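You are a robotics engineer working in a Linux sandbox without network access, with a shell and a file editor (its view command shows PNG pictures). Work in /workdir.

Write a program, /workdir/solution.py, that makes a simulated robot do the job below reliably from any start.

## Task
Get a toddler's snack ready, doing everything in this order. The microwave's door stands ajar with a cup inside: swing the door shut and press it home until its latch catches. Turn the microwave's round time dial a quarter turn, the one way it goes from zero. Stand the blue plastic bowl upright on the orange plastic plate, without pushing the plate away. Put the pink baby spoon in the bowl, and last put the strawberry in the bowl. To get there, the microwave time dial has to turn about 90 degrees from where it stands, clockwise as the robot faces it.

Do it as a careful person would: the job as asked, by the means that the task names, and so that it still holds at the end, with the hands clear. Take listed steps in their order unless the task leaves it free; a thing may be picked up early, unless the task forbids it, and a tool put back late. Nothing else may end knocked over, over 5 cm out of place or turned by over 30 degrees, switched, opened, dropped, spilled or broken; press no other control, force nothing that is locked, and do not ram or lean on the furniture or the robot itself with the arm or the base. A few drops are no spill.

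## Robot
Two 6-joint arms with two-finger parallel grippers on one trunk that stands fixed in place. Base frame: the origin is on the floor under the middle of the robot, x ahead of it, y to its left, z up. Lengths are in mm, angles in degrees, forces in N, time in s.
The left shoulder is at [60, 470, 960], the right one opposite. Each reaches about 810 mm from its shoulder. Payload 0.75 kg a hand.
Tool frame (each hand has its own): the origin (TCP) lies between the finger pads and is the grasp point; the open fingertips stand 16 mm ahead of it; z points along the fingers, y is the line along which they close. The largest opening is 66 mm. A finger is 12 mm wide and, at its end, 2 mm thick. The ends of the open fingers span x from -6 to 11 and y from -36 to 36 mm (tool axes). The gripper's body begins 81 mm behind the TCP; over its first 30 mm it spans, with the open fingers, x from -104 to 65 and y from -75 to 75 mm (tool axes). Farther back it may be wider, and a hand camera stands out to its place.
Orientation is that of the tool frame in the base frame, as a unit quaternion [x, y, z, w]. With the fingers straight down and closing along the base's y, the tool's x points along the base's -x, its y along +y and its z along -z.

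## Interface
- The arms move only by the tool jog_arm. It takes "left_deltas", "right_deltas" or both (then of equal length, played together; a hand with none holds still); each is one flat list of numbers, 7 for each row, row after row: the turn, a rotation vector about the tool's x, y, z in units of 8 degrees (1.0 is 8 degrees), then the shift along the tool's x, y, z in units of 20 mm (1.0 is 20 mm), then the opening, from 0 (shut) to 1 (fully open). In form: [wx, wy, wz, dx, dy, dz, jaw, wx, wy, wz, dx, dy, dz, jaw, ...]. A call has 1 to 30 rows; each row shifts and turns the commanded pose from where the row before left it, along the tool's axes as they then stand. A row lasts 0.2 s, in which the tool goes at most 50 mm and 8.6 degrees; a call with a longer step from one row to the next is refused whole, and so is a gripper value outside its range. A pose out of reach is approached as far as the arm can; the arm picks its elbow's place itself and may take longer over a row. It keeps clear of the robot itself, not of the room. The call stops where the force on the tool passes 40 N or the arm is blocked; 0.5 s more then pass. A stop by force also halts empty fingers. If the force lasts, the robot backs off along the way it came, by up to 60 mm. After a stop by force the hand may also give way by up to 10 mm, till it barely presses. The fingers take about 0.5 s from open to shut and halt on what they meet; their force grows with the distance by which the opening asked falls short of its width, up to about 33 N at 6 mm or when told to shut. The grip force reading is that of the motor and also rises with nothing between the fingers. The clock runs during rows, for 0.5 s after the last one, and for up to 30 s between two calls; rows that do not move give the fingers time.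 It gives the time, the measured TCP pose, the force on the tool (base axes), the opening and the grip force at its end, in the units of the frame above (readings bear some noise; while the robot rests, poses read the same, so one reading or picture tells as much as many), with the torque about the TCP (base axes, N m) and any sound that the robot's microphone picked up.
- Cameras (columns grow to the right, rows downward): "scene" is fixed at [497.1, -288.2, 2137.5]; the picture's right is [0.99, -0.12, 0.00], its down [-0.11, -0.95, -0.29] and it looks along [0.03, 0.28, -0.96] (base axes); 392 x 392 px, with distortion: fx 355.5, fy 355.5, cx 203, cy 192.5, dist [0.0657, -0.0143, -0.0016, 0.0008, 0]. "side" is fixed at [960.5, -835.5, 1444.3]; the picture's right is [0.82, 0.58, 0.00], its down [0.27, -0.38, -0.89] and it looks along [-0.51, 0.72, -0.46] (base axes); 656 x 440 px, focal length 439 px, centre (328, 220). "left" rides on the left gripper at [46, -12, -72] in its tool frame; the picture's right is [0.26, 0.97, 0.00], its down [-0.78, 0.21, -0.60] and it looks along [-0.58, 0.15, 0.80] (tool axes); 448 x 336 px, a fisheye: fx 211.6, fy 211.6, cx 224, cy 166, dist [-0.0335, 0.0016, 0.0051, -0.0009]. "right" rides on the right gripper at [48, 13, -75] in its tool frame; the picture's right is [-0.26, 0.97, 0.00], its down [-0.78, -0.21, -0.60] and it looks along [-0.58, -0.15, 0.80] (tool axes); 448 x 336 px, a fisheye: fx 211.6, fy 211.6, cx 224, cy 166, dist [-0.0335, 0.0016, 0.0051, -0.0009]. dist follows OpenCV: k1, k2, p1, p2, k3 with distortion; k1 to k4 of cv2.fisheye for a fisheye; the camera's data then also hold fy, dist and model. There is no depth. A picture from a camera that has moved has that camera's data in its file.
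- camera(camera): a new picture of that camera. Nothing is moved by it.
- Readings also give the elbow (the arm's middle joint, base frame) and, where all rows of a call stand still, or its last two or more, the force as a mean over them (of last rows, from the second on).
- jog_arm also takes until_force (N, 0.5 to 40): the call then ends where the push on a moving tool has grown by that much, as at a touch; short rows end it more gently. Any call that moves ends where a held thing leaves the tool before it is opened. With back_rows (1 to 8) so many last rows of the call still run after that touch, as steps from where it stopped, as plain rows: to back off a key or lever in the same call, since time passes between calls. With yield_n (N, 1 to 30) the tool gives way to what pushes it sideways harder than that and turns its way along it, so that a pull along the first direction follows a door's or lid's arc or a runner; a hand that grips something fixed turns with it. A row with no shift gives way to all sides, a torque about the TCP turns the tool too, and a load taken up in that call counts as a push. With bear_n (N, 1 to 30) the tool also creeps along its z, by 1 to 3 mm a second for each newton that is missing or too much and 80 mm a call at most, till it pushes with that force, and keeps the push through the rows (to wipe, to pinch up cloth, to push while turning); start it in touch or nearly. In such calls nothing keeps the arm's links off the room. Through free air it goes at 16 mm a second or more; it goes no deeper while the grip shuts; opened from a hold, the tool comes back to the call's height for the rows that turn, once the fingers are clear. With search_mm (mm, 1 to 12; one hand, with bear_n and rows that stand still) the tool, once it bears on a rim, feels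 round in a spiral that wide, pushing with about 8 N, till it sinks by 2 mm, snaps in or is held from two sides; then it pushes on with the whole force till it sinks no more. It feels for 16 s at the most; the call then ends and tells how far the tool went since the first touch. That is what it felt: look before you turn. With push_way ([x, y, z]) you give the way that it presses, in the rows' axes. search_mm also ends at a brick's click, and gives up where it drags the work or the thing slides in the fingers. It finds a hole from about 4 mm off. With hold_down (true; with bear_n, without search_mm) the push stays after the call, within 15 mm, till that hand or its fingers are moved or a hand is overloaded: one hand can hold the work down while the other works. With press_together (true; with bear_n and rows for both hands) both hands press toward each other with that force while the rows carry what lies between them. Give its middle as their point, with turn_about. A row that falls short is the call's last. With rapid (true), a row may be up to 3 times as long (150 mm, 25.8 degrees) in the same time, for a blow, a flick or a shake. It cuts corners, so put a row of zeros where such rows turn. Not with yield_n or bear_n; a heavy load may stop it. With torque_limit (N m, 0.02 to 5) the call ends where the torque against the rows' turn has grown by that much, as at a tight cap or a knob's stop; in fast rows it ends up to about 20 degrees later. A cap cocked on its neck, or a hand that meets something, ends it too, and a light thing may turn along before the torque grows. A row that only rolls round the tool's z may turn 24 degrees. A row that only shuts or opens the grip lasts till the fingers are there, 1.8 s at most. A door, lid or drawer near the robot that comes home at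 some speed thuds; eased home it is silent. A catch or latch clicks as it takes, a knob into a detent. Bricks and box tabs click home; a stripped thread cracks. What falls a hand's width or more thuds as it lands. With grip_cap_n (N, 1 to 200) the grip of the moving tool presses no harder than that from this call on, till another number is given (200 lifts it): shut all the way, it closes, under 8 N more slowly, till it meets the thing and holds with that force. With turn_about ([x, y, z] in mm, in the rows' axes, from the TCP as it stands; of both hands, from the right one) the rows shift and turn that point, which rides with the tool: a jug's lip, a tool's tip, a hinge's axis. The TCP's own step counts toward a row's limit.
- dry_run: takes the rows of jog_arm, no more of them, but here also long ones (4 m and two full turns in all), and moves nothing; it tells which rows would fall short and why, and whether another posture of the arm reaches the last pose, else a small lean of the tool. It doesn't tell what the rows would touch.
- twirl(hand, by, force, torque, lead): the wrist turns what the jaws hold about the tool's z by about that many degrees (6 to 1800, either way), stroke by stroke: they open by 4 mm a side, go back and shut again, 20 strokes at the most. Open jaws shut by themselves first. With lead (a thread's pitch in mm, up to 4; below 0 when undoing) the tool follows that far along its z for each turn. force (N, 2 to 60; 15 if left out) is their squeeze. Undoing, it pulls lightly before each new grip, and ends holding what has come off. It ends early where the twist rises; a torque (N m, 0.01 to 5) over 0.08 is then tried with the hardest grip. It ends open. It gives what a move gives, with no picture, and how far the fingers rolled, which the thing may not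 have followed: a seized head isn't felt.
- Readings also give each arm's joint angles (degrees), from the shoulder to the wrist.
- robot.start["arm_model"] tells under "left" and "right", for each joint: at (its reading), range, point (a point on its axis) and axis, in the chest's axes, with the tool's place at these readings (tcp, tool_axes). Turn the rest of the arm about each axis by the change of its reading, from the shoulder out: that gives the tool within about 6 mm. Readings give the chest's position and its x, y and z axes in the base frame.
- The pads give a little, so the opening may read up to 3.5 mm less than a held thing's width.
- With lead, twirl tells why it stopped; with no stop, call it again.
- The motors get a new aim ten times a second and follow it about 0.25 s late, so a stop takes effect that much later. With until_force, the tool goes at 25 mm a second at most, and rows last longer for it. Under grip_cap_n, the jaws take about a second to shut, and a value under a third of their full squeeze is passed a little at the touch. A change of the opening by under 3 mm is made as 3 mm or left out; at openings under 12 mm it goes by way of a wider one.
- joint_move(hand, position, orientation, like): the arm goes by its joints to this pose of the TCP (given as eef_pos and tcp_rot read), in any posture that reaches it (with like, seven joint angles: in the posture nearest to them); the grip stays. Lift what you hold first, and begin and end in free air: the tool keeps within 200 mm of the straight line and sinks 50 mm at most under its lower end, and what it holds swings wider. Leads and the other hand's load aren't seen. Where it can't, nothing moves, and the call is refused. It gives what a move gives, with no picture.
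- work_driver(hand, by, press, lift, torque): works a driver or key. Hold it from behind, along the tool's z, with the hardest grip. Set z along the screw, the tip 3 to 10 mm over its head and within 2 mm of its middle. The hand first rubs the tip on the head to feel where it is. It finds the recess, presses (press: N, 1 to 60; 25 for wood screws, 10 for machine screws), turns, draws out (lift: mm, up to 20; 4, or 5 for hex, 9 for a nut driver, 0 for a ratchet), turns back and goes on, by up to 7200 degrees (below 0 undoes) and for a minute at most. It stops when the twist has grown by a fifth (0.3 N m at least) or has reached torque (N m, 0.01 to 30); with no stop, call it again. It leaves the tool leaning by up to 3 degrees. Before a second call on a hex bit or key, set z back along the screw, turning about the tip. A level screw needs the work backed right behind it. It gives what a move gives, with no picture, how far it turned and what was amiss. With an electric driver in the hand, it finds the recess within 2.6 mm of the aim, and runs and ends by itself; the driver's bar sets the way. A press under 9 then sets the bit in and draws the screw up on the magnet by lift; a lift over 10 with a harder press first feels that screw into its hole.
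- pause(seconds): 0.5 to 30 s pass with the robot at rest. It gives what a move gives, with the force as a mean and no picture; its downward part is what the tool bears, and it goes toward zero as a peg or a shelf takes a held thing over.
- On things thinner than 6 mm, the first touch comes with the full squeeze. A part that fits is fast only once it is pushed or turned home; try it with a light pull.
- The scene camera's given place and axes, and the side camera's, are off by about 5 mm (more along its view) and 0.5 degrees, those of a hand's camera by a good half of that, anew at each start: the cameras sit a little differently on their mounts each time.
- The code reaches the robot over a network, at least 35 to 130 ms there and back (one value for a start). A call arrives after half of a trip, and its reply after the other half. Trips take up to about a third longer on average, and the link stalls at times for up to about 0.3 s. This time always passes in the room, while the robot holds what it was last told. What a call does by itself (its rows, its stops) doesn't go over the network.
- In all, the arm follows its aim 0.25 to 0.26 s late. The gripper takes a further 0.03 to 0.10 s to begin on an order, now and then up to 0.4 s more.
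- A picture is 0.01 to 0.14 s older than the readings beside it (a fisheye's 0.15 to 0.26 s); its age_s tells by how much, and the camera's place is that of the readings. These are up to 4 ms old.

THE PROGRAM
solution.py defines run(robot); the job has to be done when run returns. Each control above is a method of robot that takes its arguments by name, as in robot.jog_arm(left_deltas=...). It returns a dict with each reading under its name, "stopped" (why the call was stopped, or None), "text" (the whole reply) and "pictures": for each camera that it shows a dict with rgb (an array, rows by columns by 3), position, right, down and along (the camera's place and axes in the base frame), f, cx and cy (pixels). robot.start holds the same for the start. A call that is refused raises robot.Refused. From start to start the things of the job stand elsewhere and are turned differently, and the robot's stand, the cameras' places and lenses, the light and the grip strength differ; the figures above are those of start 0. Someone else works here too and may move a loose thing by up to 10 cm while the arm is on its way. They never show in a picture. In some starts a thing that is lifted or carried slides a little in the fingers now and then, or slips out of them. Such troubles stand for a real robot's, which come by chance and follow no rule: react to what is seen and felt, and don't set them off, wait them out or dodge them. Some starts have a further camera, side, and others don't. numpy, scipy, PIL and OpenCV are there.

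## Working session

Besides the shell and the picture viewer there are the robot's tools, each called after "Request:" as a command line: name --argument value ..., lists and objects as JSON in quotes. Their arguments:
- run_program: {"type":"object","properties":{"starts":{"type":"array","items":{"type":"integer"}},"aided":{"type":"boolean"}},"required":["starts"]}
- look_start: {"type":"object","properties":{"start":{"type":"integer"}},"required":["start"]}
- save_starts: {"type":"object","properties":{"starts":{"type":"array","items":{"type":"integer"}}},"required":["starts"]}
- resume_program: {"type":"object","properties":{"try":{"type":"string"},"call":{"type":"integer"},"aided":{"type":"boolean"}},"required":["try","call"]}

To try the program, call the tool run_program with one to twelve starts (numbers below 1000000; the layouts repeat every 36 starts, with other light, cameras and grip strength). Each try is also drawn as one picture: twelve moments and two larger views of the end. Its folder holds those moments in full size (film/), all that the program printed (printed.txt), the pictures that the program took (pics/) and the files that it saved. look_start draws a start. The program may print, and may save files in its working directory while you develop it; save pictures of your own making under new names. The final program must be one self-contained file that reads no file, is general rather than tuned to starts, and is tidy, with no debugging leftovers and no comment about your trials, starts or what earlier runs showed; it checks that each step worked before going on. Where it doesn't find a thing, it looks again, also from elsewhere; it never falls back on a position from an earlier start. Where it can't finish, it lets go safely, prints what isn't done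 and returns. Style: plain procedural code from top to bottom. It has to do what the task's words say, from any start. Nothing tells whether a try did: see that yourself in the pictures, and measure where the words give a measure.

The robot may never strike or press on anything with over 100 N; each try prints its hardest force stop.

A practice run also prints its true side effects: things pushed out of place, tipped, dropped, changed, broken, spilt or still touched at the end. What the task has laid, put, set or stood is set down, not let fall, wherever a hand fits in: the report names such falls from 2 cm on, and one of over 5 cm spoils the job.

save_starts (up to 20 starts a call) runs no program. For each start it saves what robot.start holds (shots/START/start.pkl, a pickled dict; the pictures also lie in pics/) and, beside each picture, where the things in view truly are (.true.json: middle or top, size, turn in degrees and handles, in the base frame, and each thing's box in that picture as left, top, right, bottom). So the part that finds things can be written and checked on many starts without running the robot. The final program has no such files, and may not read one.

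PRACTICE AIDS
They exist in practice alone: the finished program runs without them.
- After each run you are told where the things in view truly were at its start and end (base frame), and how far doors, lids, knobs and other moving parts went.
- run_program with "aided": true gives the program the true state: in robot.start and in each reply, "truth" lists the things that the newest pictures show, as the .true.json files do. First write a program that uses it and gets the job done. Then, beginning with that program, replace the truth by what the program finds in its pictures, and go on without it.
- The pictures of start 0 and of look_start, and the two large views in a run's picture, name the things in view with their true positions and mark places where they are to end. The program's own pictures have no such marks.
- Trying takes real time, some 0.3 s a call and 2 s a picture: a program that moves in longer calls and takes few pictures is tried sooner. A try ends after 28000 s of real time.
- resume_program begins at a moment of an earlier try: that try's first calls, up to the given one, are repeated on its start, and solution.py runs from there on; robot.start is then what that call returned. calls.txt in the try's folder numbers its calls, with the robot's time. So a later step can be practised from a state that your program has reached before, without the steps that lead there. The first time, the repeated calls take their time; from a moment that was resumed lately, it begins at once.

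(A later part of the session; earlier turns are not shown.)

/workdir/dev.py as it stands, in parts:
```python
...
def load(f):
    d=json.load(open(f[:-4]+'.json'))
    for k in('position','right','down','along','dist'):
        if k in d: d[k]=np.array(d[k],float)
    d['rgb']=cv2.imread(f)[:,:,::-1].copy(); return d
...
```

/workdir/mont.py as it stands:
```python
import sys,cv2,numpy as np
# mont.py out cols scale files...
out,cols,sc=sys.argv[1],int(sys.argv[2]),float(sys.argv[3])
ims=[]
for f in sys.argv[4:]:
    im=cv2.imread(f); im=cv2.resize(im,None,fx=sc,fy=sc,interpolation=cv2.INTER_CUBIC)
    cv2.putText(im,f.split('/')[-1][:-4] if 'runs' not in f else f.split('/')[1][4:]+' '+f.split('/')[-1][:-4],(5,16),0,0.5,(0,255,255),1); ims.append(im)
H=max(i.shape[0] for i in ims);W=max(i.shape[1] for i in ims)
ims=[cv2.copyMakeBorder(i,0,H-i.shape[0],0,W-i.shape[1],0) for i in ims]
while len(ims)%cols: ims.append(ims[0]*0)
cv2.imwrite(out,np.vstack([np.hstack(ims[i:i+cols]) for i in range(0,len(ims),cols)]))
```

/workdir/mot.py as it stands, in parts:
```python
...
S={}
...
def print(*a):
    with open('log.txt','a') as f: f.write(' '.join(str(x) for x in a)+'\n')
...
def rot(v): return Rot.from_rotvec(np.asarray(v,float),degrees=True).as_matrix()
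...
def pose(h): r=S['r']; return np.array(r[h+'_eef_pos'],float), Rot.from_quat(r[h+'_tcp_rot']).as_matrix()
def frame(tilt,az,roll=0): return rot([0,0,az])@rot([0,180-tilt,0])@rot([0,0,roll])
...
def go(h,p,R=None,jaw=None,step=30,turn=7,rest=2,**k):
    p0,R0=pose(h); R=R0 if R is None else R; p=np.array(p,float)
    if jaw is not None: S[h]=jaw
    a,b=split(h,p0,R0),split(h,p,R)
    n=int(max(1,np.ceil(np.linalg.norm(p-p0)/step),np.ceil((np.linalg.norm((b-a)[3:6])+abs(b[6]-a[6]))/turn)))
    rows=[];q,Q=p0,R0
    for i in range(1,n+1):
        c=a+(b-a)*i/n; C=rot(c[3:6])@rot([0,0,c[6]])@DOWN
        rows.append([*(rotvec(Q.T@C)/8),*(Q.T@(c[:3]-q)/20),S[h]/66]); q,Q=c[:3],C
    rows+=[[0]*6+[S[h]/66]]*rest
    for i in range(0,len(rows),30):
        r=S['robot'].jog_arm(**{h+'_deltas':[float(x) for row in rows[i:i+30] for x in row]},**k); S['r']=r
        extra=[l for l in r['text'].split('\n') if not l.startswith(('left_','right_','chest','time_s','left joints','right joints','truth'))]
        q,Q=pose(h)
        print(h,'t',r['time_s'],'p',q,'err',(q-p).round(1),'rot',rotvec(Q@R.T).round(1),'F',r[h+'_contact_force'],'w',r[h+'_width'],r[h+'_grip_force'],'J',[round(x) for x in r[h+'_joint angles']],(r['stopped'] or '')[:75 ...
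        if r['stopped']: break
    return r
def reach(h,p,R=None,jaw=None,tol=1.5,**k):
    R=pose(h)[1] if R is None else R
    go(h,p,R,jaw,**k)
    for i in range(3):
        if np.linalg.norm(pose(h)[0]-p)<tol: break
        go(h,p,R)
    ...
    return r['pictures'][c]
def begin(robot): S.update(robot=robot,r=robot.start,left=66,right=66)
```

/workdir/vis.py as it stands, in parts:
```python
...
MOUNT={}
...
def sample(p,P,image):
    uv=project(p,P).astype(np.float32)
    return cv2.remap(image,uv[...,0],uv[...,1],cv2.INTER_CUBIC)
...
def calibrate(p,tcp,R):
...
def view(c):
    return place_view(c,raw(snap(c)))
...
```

View /workdir/pics/m.png

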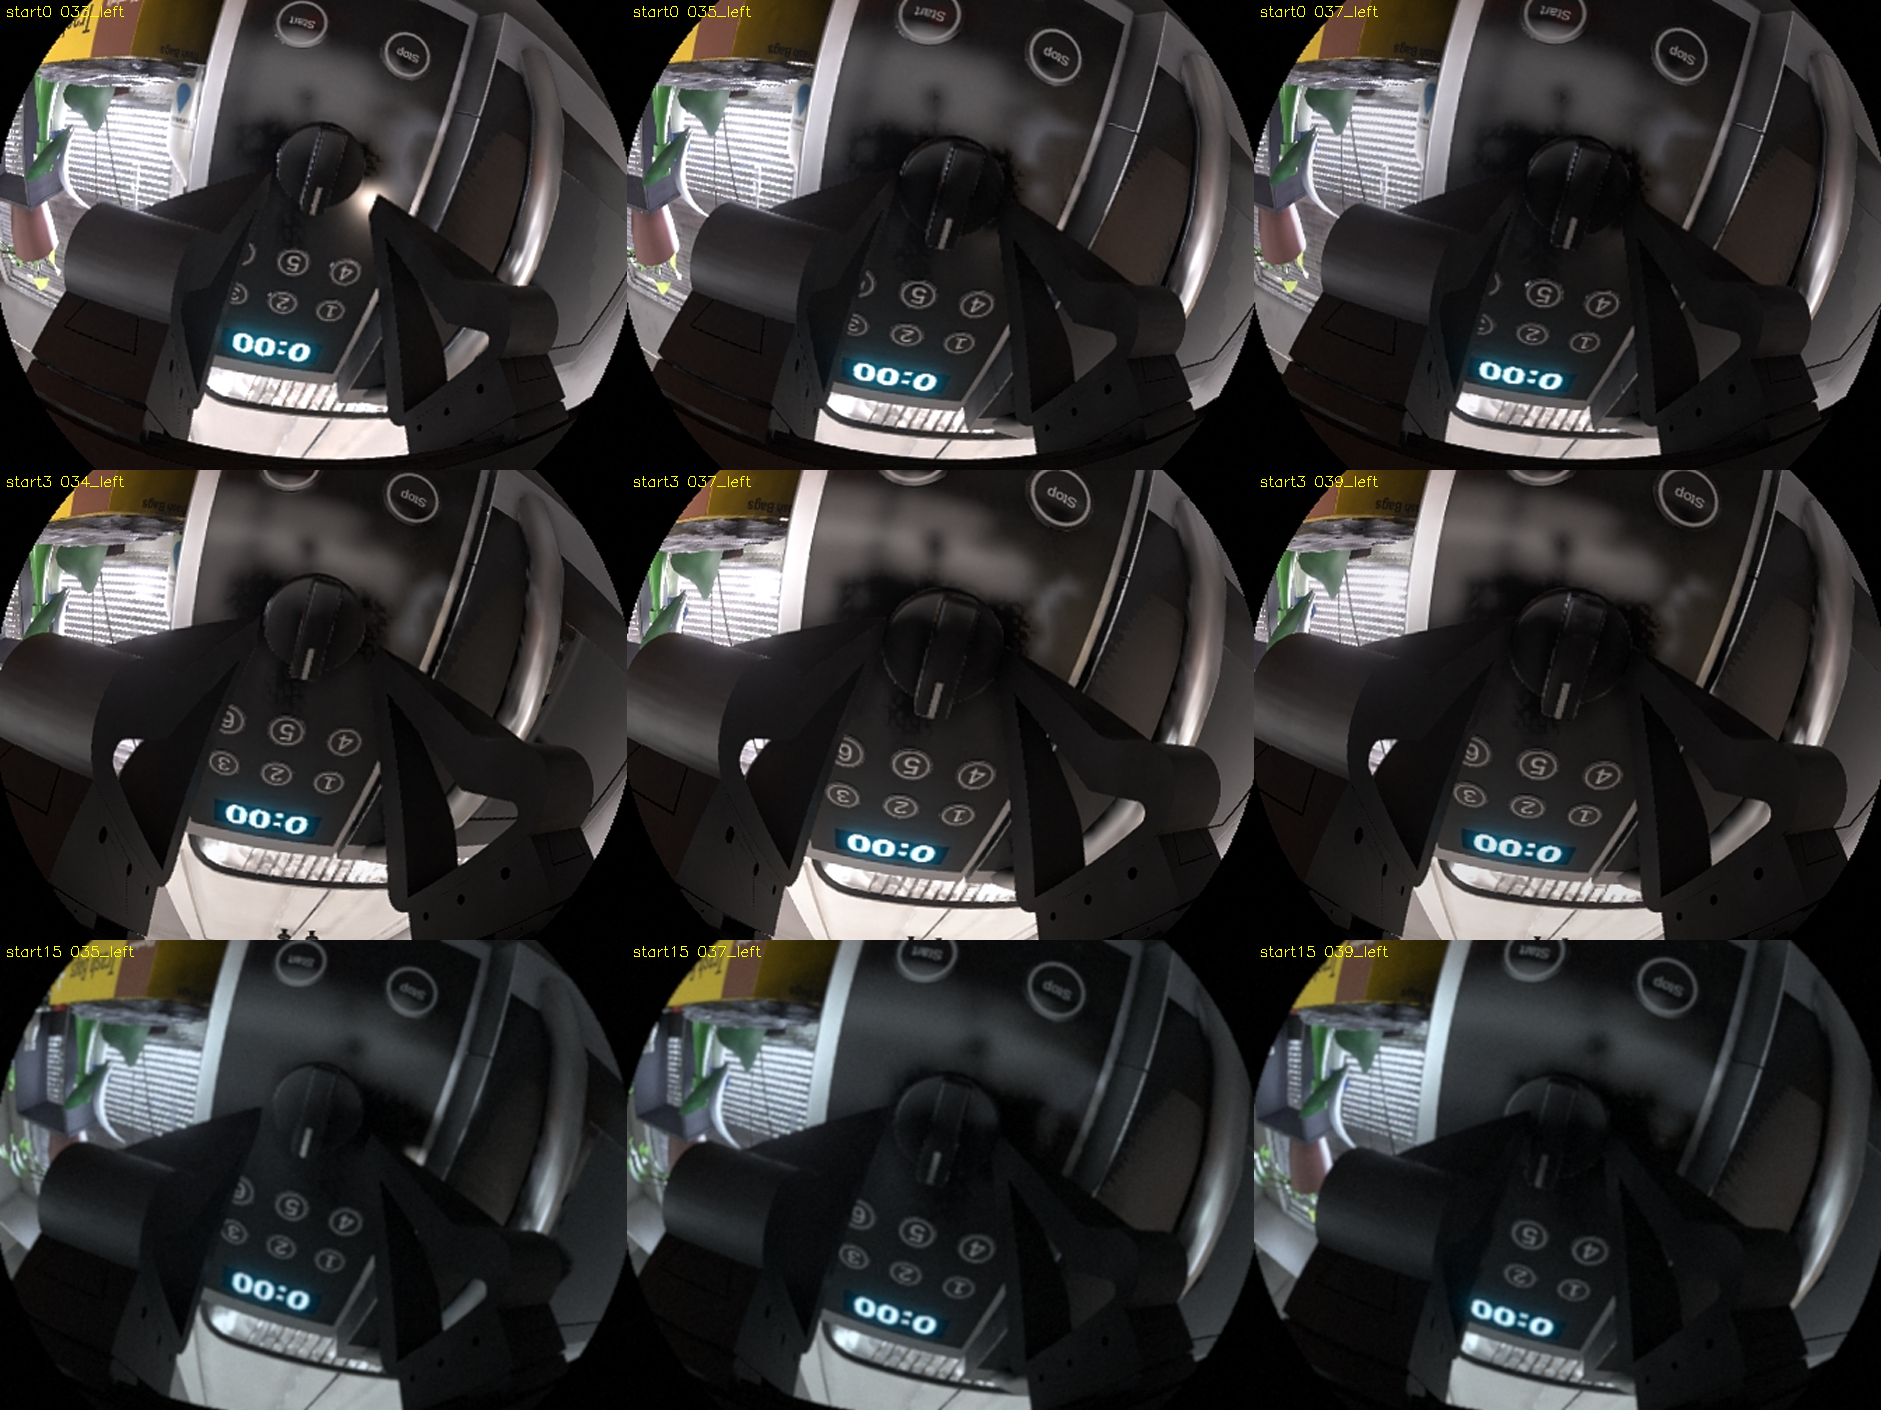

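```bash
cd /workdir; python - <<'E'
import pickle,numpy as np
s=pickle.load(open('shots/0/start.pkl','rb'))
import pprint
m=s['arm_model']['right']
pprint.pprint(m,width=200,compact=True)
print([k for k in s])
E
python - <<'E'
import re
s=open('/workdir/mot.py').read()
s=s.replace("""        r=S['robot'].jog_arm(**{h+'_deltas':[float(x) for row in rows[i:i+30] for x in row]},**k); S['r']=r
""","""        r=S['robot'].jog_arm(**{h+'_deltas':[float(x) for row in rows[i:i+30] for x in row]},**k); S['r']=r
        cp,cR=S['cmd'+h]
        for row in rows[i:i+30]: cp=cp+cR@np.array(row[3:6])*20; cR=cR@rot(np.array(row[:3])*8)
        S['cmd'+h]=pose(h) if r['stopped'] else (cp,cR)
        MOVES.append((h,S['cmd'+h],pose(h),r[h+'_joint angles'],r[h+'_contact_force'],r[h+'_wrist_torque'],r['stopped']))
""").replace("LOG=[]","LOG=[];MOVES=[]").replace("def begin(robot): S.update(robot=robot,r=robot.start,left=66,right=66)","def begin(robot):\n    S.update(robot=robot,r=robot.start,left=66,right=66); S.update(cmdleft=pose('left'),cmdright=pose('right'))")
open('/workdir/mot.py','w').write(s)
E
cat > /workdir/exp.py <<'E'
def run(robot):
    begin(robot)
    for h in('left','right'):
        m=calibrate(robot.start['pictures'][h],*pose(h)); MOUNT[h]=m[:2]; print(h,m[0],m[2])
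    T={t['name']:t for t in robot.start['truth'] if 'centre' in t}
    SH={'left':np.array([60,470,960.]),'right':np.array([60,-470,960.])}
    go('right',[280,-470,1160],frame(0,0))
    V=[]
    for h,name in(('right','baby spoon'),('right','plastic bowl'),('right','plastic plate'),('left','strawberry')):
        if name not in T: continue
        c=np.array(T[name]['centre']); d=c-SH[h]; az=np.degrees(np.arctan2(d[1],d[0])); u=rot([0,0,az])[:,0]
        edge={'plastic bowl':55,'plastic plate':70}.get(name,0)
        if h=='left': go('right',[280,-470,1160],frame(0,0))
        for tilt,back,up in((20,150,190),(35,100,130),(35,60,80),(35,30,45),(10,40,70),(55,90,60)):
            p=c-u*(edge+back)+[0,0,up+(20 if edge else 0)]; R=frame(tilt,az)
            if np.linalg.norm(p-200*R[:,2]-SH[h])>585: continue
            if h=='left' and p[0]>T['microwave time dial']['centre'][0]-170: continue
            reach(h,p,R,tol=2.5); q=view(h); V.append((h,name,q,pose(h)))
        go(h,pose(h)[0]-60*u+[0,0,100],frame(30,az))
    pickle.dump(dict(V=V,T=T,MOVES=MOVES,MOUNT=MOUNT),open('log.pkl','wb'))
E
cd /workdir; cat mot.py vis.py exp.py > solution.py
```

```text
{'at': [-0.02, -19.2, 0.0, 90.67, 0.08, 108.93, 0.17],
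 'axis': [[0.0, 0.0, 1.0], [0.0003, 1.0, 0.0], [0.0, 0.0, 0.0], [0.0003, 1.0, 0.0], [0.9481, -0.0003, 0.318], [-0.0002, 1.0, 0.0014], [-0.0068, 0.0014, -1.0]],
 'point': [[60.0, -470.0, -48.1], [60.0, -470.0, 0.0], [60.0, -470.0, 0.0], [17.6, -470.0, 302.9], [207.2, -470.0, 366.5], [302.0, -470.1, 398.3], [301.3, -469.9, 293.5]],
 'range': [[-175.0, 175.0], [-104.0, 70.0], [0.0, 0.0], [2.0, 178.0], [-175.0, 175.0], [-105.0, 126.0], [-175.0, 175.0]],
 'slides': [False, False, False, False, False, False, False],
 'tcp': [300.7, -469.8, 198.5],
 'tool_axes': [[-1.0, 0.0037, 0.006], [0.0037, 1.0, 0.0014], [-0.006, 0.0014, -1.0]]}
['stopped', 'text', 'time_s', 'left_eef_pos', 'left_tcp_rot', 'left_contact_force', 'left_wrist_torque', 'left_width', 'left_grip_force', 'left_joint angles', 'left_elbow', 'right_eef_pos', 'right_tcp_rot', 'right_contact_force', 'right_wrist_torque', 'right_width', 'right_grip_force', 'right_joint angles', 'right_elbow', 'chest position', 'chest axes', 'pictures', 'arm_model']
```

Request:
run_program --starts '[3,14,24]' --aided true

```text
start 3: the program ran to its end; ended at 85 s after 76 calls; force stops 0; side effects: none; picture: runs/007_start3/film.png
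truly, at the start (base frame, mm): microwave door middle [617.0, 456.0, 1067.0], turned to 30.0 degrees (shut 0.0, open 88.0); microwave time dial middle [698.0, 200.0, 1033.0], turned to 0.0 degrees (shut 0.0, open 240.0); plastic bowl middle [546.0, -168.0, 938.0], turned 17.0 degrees; plastic plate middle [558.0, 19.0, 926.0], turned 89.0 degrees; baby spoon middle [703.0, -392.0, 919.0], turned -38.0 degrees; plastic bowl top [546.0, -168.0, 920.0], turned 17.0 degrees; strawberry middle [540.0, 180.0, 931.0], turned -90.0 degrees; corner cupboard middle door middle [497.0, 879.0, 1112.0], turned to 0.0 degrees (shut 0.0, open 100.0)
truly, at the end (base frame, mm): microwave door middle [617.0, 456.0, 1067.0], turned to 30.0 degrees (shut 0.0, open 88.0); microwave time dial middle [698.0, 200.0, 1033.0], turned to 0.0 degrees (shut 0.0, open 240.0); plastic bowl middle [546.0, -168.0, 938.0], turned 17.0 degrees; plastic plate middle [558.0, 19.0, 926.0], turned 89.0 degrees; baby spoon middle [703.0, -392.0, 919.0], turned -38.0 degrees; plastic bowl top [546.0, -168.0, 920.0], turned 17.0 degrees; strawberry middle [540.0, 180.0, 931.0], turned -90.0 degrees; microwave 4 minute key middle [707.0, 230.0, 1090.0], slid to -0.0 (shut 0.0, open 2.0); microwave 1 minute key middle [707.0, 230.0, 1120.0], slid to -0.0 (shut 0.0, open 2.0); microwave 5 minute key middle [707.0, 200.0, 1090.0], slid to -0.0 (shut 0.0, open 2.0); microwave 2 minute key middle [707.0, 200.0, 1120.0], slid to -0.0 (shut 0.0, open 2.0); microwave 6 minute key middle [707.0, 170.0, 1090.0], slid to -0.0 (shut 0.0, open 2.0); microwave 3 minute key middle [707.0, 170.0, 1120.0], slid to -0.0 (shut 0.0, open 2.0); microwave stop key middle [707.0, 225.0, 970.0], slid to -0.0 (shut 0.0, open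 2.0); microwave start key middle [707.0, 175.0, 970.0], slid to -0.0 (shut 0.0, open 2.0); microwave cabinet drawer middle [688.0, 176.0, 758.0], slid to 0.0 (shut 0.0, open 400.0)
truly, parts that move: microwave door turns from 0 (shut) to 88 (open) degrees: 30 at the start, 30 to 30 on the way, 30 at the end; microwave time dial turns from 0 (shut) to 240 (open) degrees: 0 at the start, 0 to 0 on the way, 0 at the end; corner cupboard middle door turns from 0 (shut) to 100 (open) degrees: 0 at the start, 0 to 0 on the way, 0 at the end; window cabinet drawer slides from 0 (shut) to 400 (open) mm: 0 at the start, 0 to 0 on the way, 0 at the end; spray trigger turns from 0 (shut) to 22 (open) degrees: -0 at the start, -0 to -0 on the way, -0 at the end; spray trigger turns from 0 (shut) to 22 (open) degrees: -0 at the start, -0 to -0 on the way, -0 at the end; spray trigger turns from 0 (shut) to 22 (open) degrees: -0 at the start, -0 to -0 on the way, -0 at the end; microwave 3 minute key slides from 0 (shut) to 2 (open) mm: -0 at the start, -0 to -0 on the way, -0 at the end

start 14: the program ran to its end; ended at 87 s after 77 calls; force stops 0; side effects: none; picture: runs/007_start14/film.png
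truly, at the start (base frame, mm): microwave door middle [617.0, 456.0, 1067.0], turned to 30.0 degrees (shut 0.0, open 88.0); microwave time dial middle [698.0, 200.0, 1033.0], turned to 0.0 degrees (shut 0.0, open 240.0); plastic bowl middle [561.0, -180.0, 938.0], turned 85.0 degrees; plastic plate middle [549.0, 34.0, 926.0], turned -13.0 degrees; baby spoon middle [619.0, -388.0, 919.0], turned 143.0 degrees; plastic bowl top [561.0, -180.0, 920.0], turned 85.0 degrees; strawberry middle [540.0, 180.0, 931.0], turned -90.0 degrees; corner cupboard middle door middle [497.0, 879.0, 1112.0], turned to 0.0 degrees (shut 0.0, open 100.0)
truly, at the end (base frame, mm): microwave door middle [617.0, 456.0, 1067.0], turned to 30.0 degrees (shut 0.0, open 88.0); microwave time dial middle [698.0, 200.0, 1033.0], turned to 0.0 degrees (shut 0.0, open 240.0); plastic bowl middle [561.0, -180.0, 938.0], turned 85.0 degrees; plastic plate middle [549.0, 34.0, 926.0], turned -13.0 degrees; baby spoon middle [619.0, -388.0, 919.0], turned 143.0 degrees; plastic bowl top [561.0, -180.0, 920.0], turned 85.0 degrees; strawberry middle [540.0, 180.0, 931.0], turned -90.0 degrees; microwave 4 minute key middle [707.0, 230.0, 1090.0], slid to -0.0 (shut 0.0, open 2.0); microwave 1 minute key middle [707.0, 230.0, 1120.0], slid to -0.0 (shut 0.0, open 2.0); microwave 5 minute key middle [707.0, 200.0, 1090.0], slid to -0.0 (shut 0.0, open 2.0); microwave 2 minute key middle [707.0, 200.0, 1120.0], slid to -0.0 (shut 0.0, open 2.0); microwave 6 minute key middle [707.0, 170.0, 1090.0], slid to -0.0 (shut 0.0, open 2.0); microwave 3 minute key middle [707.0, 170.0, 1120.0], slid to -0.0 (shut 0.0, open 2.0); microwave stop key middle [707.0, 225.0, 970.0], slid to -0.0 (shut 0.0,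 open 2.0); microwave start key middle [707.0, 175.0, 970.0], slid to -0.0 (shut 0.0, open 2.0); microwave cabinet drawer middle [688.0, 176.0, 758.0], slid to 0.0 (shut 0.0, open 400.0)
truly, parts that move: microwave door turns from 0 (shut) to 88 (open) degrees: 30 at the start, 30 to 30 on the way, 30 at the end; microwave time dial turns from 0 (shut) to 240 (open) degrees: 0 at the start, 0 to 0 on the way, 0 at the end; corner cupboard middle door turns from 0 (shut) to 100 (open) degrees: 0 at the start, 0 to 0 on the way, 0 at the end; window cabinet drawer slides from 0 (shut) to 400 (open) mm: 0 at the start, 0 to 0 on the way, 0 at the end; spray trigger turns from 0 (shut) to 22 (open) degrees: -0 at the start, -0 to -0 on the way, -0 at the end; spray trigger turns from 0 (shut) to 22 (open) degrees: -0 at the start, -0 to -0 on the way, -0 at the end; spray trigger turns from 0 (shut) to 22 (open) degrees: -0 at the start, -0 to -0 on the way, -0 at the end; microwave 3 minute key slides from 0 (shut) to 2 (open) mm: -0 at the start, -0 to -0 on the way, -0 at the end

start 24: the program ran to its end; ended at 82 s after 75 calls; force stops 0; side effects: none; picture: runs/007_start24/film.png
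truly, at the start (base frame, mm): microwave door middle [617.0, 456.0, 1067.0], turned to 30.0 degrees (shut 0.0, open 88.0); microwave time dial middle [698.0, 200.0, 1033.0], turned to 0.0 degrees (shut 0.0, open 240.0); plastic bowl middle [556.0, -267.0, 938.0], turned 85.0 degrees; plastic plate middle [574.0, 31.0, 926.0], turned 89.0 degrees; baby spoon middle [582.0, -412.0, 919.0], turned -67.0 degrees; plastic bowl top [556.0, -267.0, 920.0], turned 85.0 degrees; strawberry middle [540.0, 180.0, 931.0], turned -90.0 degrees; corner cupboard middle door middle [497.0, 879.0, 1112.0], turned to 0.0 degrees (shut 0.0, open 100.0)
truly, at the end (base frame, mm): microwave door middle [617.0, 456.0, 1067.0], turned to 30.0 degrees (shut 0.0, open 88.0); microwave time dial middle [698.0, 200.0, 1033.0], turned to 0.0 degrees (shut 0.0, open 240.0); plastic bowl middle [556.0, -267.0, 938.0], turned 85.0 degrees; plastic plate middle [562.0, -57.0, 926.0], turned 89.0 degrees; baby spoon middle [582.0, -412.0, 919.0], turned -67.0 degrees; plastic bowl top [556.0, -267.0, 920.0], turned 85.0 degrees; strawberry middle [540.0, 180.0, 931.0], turned -90.0 degrees; microwave 4 minute key middle [707.0, 230.0, 1090.0], slid to -0.0 (shut 0.0, open 2.0); microwave 1 minute key middle [707.0, 230.0, 1120.0], slid to -0.0 (shut 0.0, open 2.0); microwave 5 minute key middle [707.0, 200.0, 1090.0], slid to -0.0 (shut 0.0, open 2.0); microwave 2 minute key middle [707.0, 200.0, 1120.0], slid to -0.0 (shut 0.0, open 2.0); microwave 6 minute key middle [707.0, 170.0, 1090.0], slid to -0.0 (shut 0.0, open 2.0); microwave 3 minute key middle [707.0, 170.0, 1120.0], slid to -0.0 (shut 0.0, open 2.0); microwave stop key middle [707.0, 225.0, 970.0], slid to -0.0 (shut 0.0, open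 2.0); microwave start key middle [707.0, 175.0, 970.0], slid to -0.0 (shut 0.0, open 2.0); microwave cabinet drawer middle [688.0, 176.0, 758.0], slid to 0.0 (shut 0.0, open 400.0)
truly, parts that move: microwave door turns from 0 (shut) to 88 (open) degrees: 30 at the start, 30 to 30 on the way, 30 at the end; microwave time dial turns from 0 (shut) to 240 (open) degrees: 0 at the start, 0 to 0 on the way, 0 at the end; corner cupboard middle door turns from 0 (shut) to 100 (open) degrees: 0 at the start, 0 to 0 on the way, 0 at the end; window cabinet drawer slides from 0 (shut) to 400 (open) mm: 0 at the start, 0 to 0 on the way, 0 at the end; microwave start key slides from 0 (shut) to 2 (open) mm: -0 at the start, -0 to -0 on the way, -0 at the end; microwave 3 minute key slides from 0 (shut) to 2 (open) mm: -0 at the start, -0 to -0 on the way, -0 at the end; microwave 2 minute key slides from 0 (shut) to 2 (open) mm: -0 at the start, -0 to -0 on the way, -0 at the end; microwave 6 minute key slides from 0 (shut) to 2 (open) mm: -0 at the start, -0 to -0 on the way, -0 at the end
```

```bash
cd /workdir; python mont.py pics/m.png 4 1.1 $(ls runs/007_start14/pics/*right.png | tail -n +2 | head -16); cat > t6.py <<'E'
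import pickle,numpy as np,sys
np.set_printoptions(precision=2,suppress=True,linewidth=200)
SH={'left':np.array([60,470,960.]),'right':np.array([60,-470,960.])}
def joints(h,p,R):
    w=p-200*R[:,2]-SH[h]; d=np.linalg.norm(w); az=np.arctan2(w[1],w[0]); el=np.arcsin(w[2]/d)
    up=el+np.arccos((306**2+d*d-300**2)/(2*306*d)); fo=el-np.arccos((300**2+d*d-306**2)/(2*300*d))
    return np.degrees([az,up,up-fo])
import matplotlib; matplotlib.use('Agg'); import matplotlib.pyplot as plt
fig,ax=plt.subplots(3,4,figsize=(18,11))
for k,s in enumerate((3,14,24)):
    M=pickle.load(open(f'runs/007_start{s}/log.pkl','rb'))['MOVES']
    for h in('right','left'):
        m=[x for x in M if x[0]==h]
        c=np.array([joints(h,*x[1]) for x in m]); q=np.array([joints(h,*x[2]) for x in m])
        dq=np.diff(q,axis=0); e=(c-q)[1:]
        for j in range(3): ax[k,j].scatter(np.arcsinh(dq[:,j]*3),e[:,j],c=q[1:,1],marker='o' if h=='right' else 'x'); ax[k,j].grid(True)
        J=np.array([x[3] for x in m]); ax[k,3].plot(J[:,1]+q[:,1],'.',J[:,3]-q[:,2],'x')
plt.savefig('pics/f.png')
E
python t6.py
```

```text
Traceback (most recent call last):
  File "/workdir/t6.py", line 8, in <module>
    import matplotlib; matplotlib.use('Agg'); import matplotlib.pyplot as plt
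    ^^^^^^^^^^^^^^^^^
ModuleNotFoundError: No module named 'matplotlib'
```

View /workdir/pics/m.png

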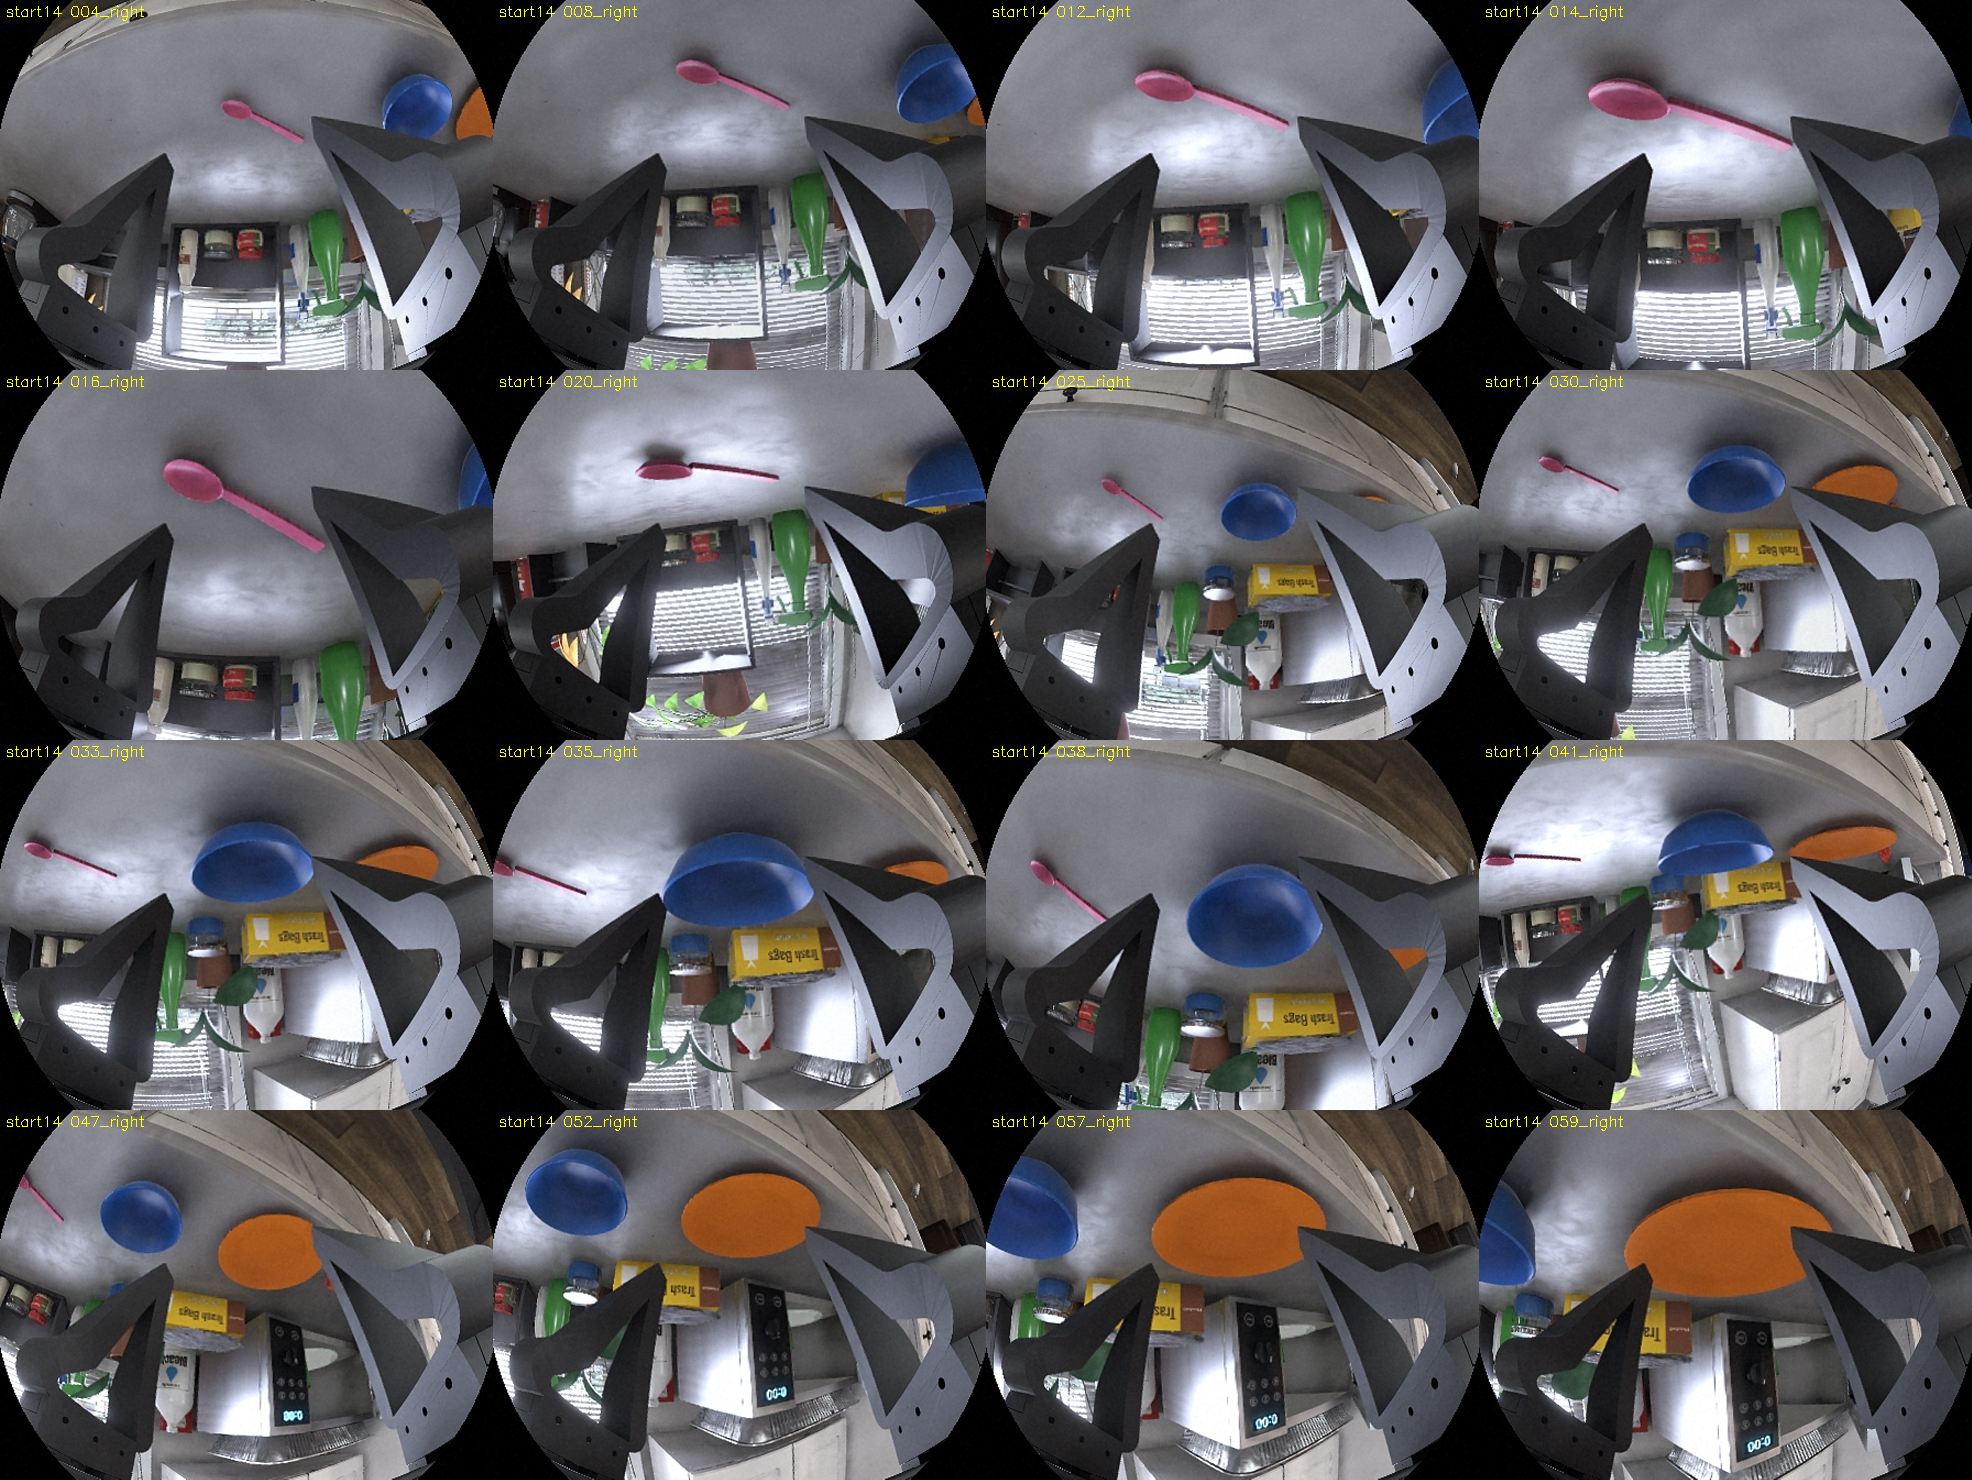

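```bash
cd /workdir; cat > t6.py <<'E'
import pickle,numpy as np,sys
np.set_printoptions(precision=2,suppress=True,linewidth=200)
SH={'left':np.array([60,470,960.]),'right':np.array([60,-470,960.])}
def joints(h,p,R):
    w=p-200*R[:,2]-SH[h]; d=np.linalg.norm(w); az=np.arctan2(w[1],w[0]); el=np.arcsin(w[2]/d)
    up=el+np.arccos((306**2+d*d-300**2)/(2*306*d)); fo=el-np.arccos((300**2+d*d-306**2)/(2*300*d))
    return np.degrees([az,up,up-fo])
for k,s in enumerate((3,14,24)):
    M=pickle.load(open(f'runs/007_start{s}/log.pkl','rb'))['MOVES']
    for h in('right','left'):
        m=[x for x in M if x[0]==h]
        c=np.array([joints(h,*x[1]) for x in m]); q=np.array([joints(h,*x[2]) for x in m]); J=np.array([x[3] for x in m])
        dq=np.diff(q,axis=0); e=(c-q)[1:]
        for j in range(3):
            o=[]
            for sg in(1,-1):
                i=dq[:,j]*sg>.25
                o.append(f'n{i.sum()} med {np.median(e[i,j]):.2f} [{np.percentile(e[i,j],15):.2f} {np.percentile(e[i,j],85):.2f}]' if i.any() else '')
            print(s,h,j,o)
        print('   offs',(J[:,1]+q[:,1]).mean().round(1),(J[:,1]+q[:,1]).std().round(2),(J[:,3]-q[:,2]).mean().round(1),(J[:,3]-q[:,2]).std().round(2))
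        if s==3 and h=='right': print(np.c_[q[1:],dq,e][:30])
E
python t6.py
```

```text
3 right 0 ['n6 med -0.14 [-0.31 0.03]', 'n4 med -0.36 [-0.55 -0.16]']
3 right 1 ['n15 med 1.35 [0.99 2.03]', 'n14 med -0.16 [-0.25 0.03]']
3 right 2 ['n15 med 0.23 [-0.02 0.60]', 'n14 med -0.48 [-0.71 -0.25]']
   offs 78.8 0.05 11.2 0.08
[[  6.66  64.78  52.9    6.63 -36.21 -28.9    0.2   -0.16  -0.25]
 [  7.14  63.73  51.9    0.48  -1.05  -1.    -0.02  -0.28  -0.62]
 [  7.11  63.82  67.21  -0.02   0.08  15.31  -0.15  -0.06   0.47]
 [  6.78  63.78  68.68  -0.34  -0.03   1.48  -0.01   0.21   0.11]
 [  6.77  63.79  68.6   -0.     0.01  -0.09   0.13   0.48  -0.15]
 [  7.08  63.77  68.49   0.31  -0.03  -0.11  -0.03   0.78  -0.29]
 [  7.01  55.62  63.77  -0.07  -8.15  -4.71  -0.1   -0.17  -0.49]
 [  6.79  54.66  63.61  -0.23  -0.96  -0.16   0.04  -0.1   -0.38]
 [  6.86  46.99  57.65   0.08  -7.66  -5.96   0.07  -0.05  -0.25]
 [  6.89  62.59  92.47   0.03  15.59  34.82   0.1    2.08   0.68]
 [  6.98  64.95  93.37   0.09   2.37   0.9    0.04   1.95   0.65]
 [  7.08  72.27  72.12   0.1    7.31 -21.25   0.05   1.26  -0.7 ]
 [ 33.14  88.46  75.41  26.06  16.19   3.28  -0.46   1.35  -0.74]
 [ 32.04  88.83  75.2   -1.1    0.37  -0.21  -0.7    1.18  -0.76]
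 [ 31.71  89.73  91.14  -0.33   0.9   15.93  -0.37   1.04   0.41]
 [ 31.76  89.68  92.37   0.05  -0.04   1.23  -0.27   0.83   0.21]
 [ 31.8   81.97  92.74   0.04  -7.72   0.37  -0.11  -0.28  -0.03]
 [ 31.73  80.74  92.71  -0.07  -1.23  -0.03   0.03  -0.16  -0.28]
 [ 31.85  80.76  92.72   0.12   0.02   0.02   0.03  -0.05  -0.55]
 [ 31.95  80.76  92.36   0.1   -0.    -0.36  -0.07   0.06  -0.46]
 [ 31.75  74.11  90.74  -0.21  -6.65  -1.62   0.08  -0.25  -0.6 ]
 [ 31.99  62.16  63.13   0.24 -11.94 -27.61  -0.05  -0.16  -0.54]
 [ 32.03  89.49 116.83   0.04  27.32  53.7   -0.05   1.37   0.23]
 [ 31.98  91.04 117.49  -0.04   1.56   0.66  -0.2    1.34   0.12]
 [ 32.2   96.6   91.23   0.22   5.56 -26.26  -0.3    0.58  -0.4 ]
 [ 44.59  67.36  50.54  12.39 -29.24 -40.69  -0.26  -0.25  -0.88]
 [ 44.58  66.42  50.    -0.01  -0.95  -0.54  -0.34  -0.01  -0.27]
 [ 44.57  66.51  68.46  -0.01   0.09  18.47  -0.32   1.74   0.37]
 [ 44.42  68.01  69.33  -0.15   1.49   0.87  -0.29   2.02   0.18]
 [ 44.46  68.1   69.35   0.04   0.09   0.02  -0.28   2.2   -0.04]]
3 left 0 ['n1 med 0.29 [0.29 0.29]', '']
3 left 1 ['n3 med 1.96 [1.74 1.97]', 'n5 med 0.14 [0.02 0.18]']
3 left 2 ['n4 med 0.20 [0.01 0.35]', 'n7 med -0.72 [-0.95 -0.43]']
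   offs 78.8 0.06 11.1 0.06
14 right 0 ['n5 med -0.13 [-0.23 0.05]', 'n4 med -0.35 [-0.40 -0.30]']
14 right 1 ['n14 med 1.50 [0.78 2.14]', 'n16 med -0.25 [-0.45 -0.07]']
14 right 2 ['n13 med 0.31 [0.09 0.58]', 'n19 med -0.64 [-0.92 -0.20]']
   offs 78.8 0.05 11.2 0.08
14 left 0 ['n1 med 0.24 [0.24 0.24]', '']
14 left 1 ['n2 med 1.87 [1.86 1.88]', 'n4 med 0.20 [0.07 0.41]']
14 left 2 ['n7 med 0.28 [0.05 0.39]', 'n6 med -0.60 [-0.94 -0.23]']
   offs 78.8 0.05 11.2 0.08
24 right 0 ['n8 med -0.24 [-0.47 0.14]', 'n4 med 0.04 [-0.20 0.06]']
24 right 1 ['n14 med 1.31 [0.91 2.15]', 'n18 med -0.38 [-0.55 -0.17]']
24 right 2 ['n15 med 0.34 [0.16 0.47]', 'n16 med -0.52 [-0.94 -0.22]']
   offs 78.8 0.04 11.2 0.07
24 left 0 ['n1 med 0.62 [0.62 0.62]', '']
24 left 1 ['n3 med 1.65 [1.61 1.79]', 'n5 med 0.23 [-0.07 0.25]']
24 left 2 ['n4 med 0.25 [-0.02 0.44]', 'n6 med -0.54 [-0.81 -0.42]']
   offs 78.8 0.04 11.2 0.06
```

```bash
cd /workdir; cat > t7.py <<'E'
from dev import *
import builtins
exec(open('mot.py').read()); exec(open('vis.py').read()); print=builtins.print
ims=[]
def upright(p,c,span,W=620,H=330):
    d=c-p['at']; L=np.linalg.norm(d); d/=L; r=np.cross(d,[0,0,1]); r/=np.linalg.norm(r); dn=np.cross(d,r)
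    u,v=np.meshgrid((np.arange(W)-W/2)*span/W,(np.arange(H)-H/2)*span/W)
    return sample(p,c+u[...,None]*r+v[...,None]*dn,p['rgb'])[:,:,::-1]
for name,span,idx in(('baby spoon',170,(3,4,5)),('plastic bowl',170,(3,5)),('strawberry',70,(-1,))):
  for s in(3,14,24):
    L=pickle.load(open(f'runs/007_start{s}/log.pkl','rb'))
    V=[v for v in L['V'] if v[1]==name]
    for i in idx:
        try: ims.append(upright(V[i][2],np.array(L['T'][name]['centre']),span))
        except IndexError: ims.append(ims[0]*0)
order=[0,3,6,1,4,7,2,5,8,9,11,13,10,12,14,15,16,17]
ims=[ims[i] for i in order]
cv2.imwrite('pics/m.png',np.vstack([np.hstack(ims[i:i+3]) for i in range(0,len(ims),3)]))
E
python t7.py
```

```text
(no output)
```

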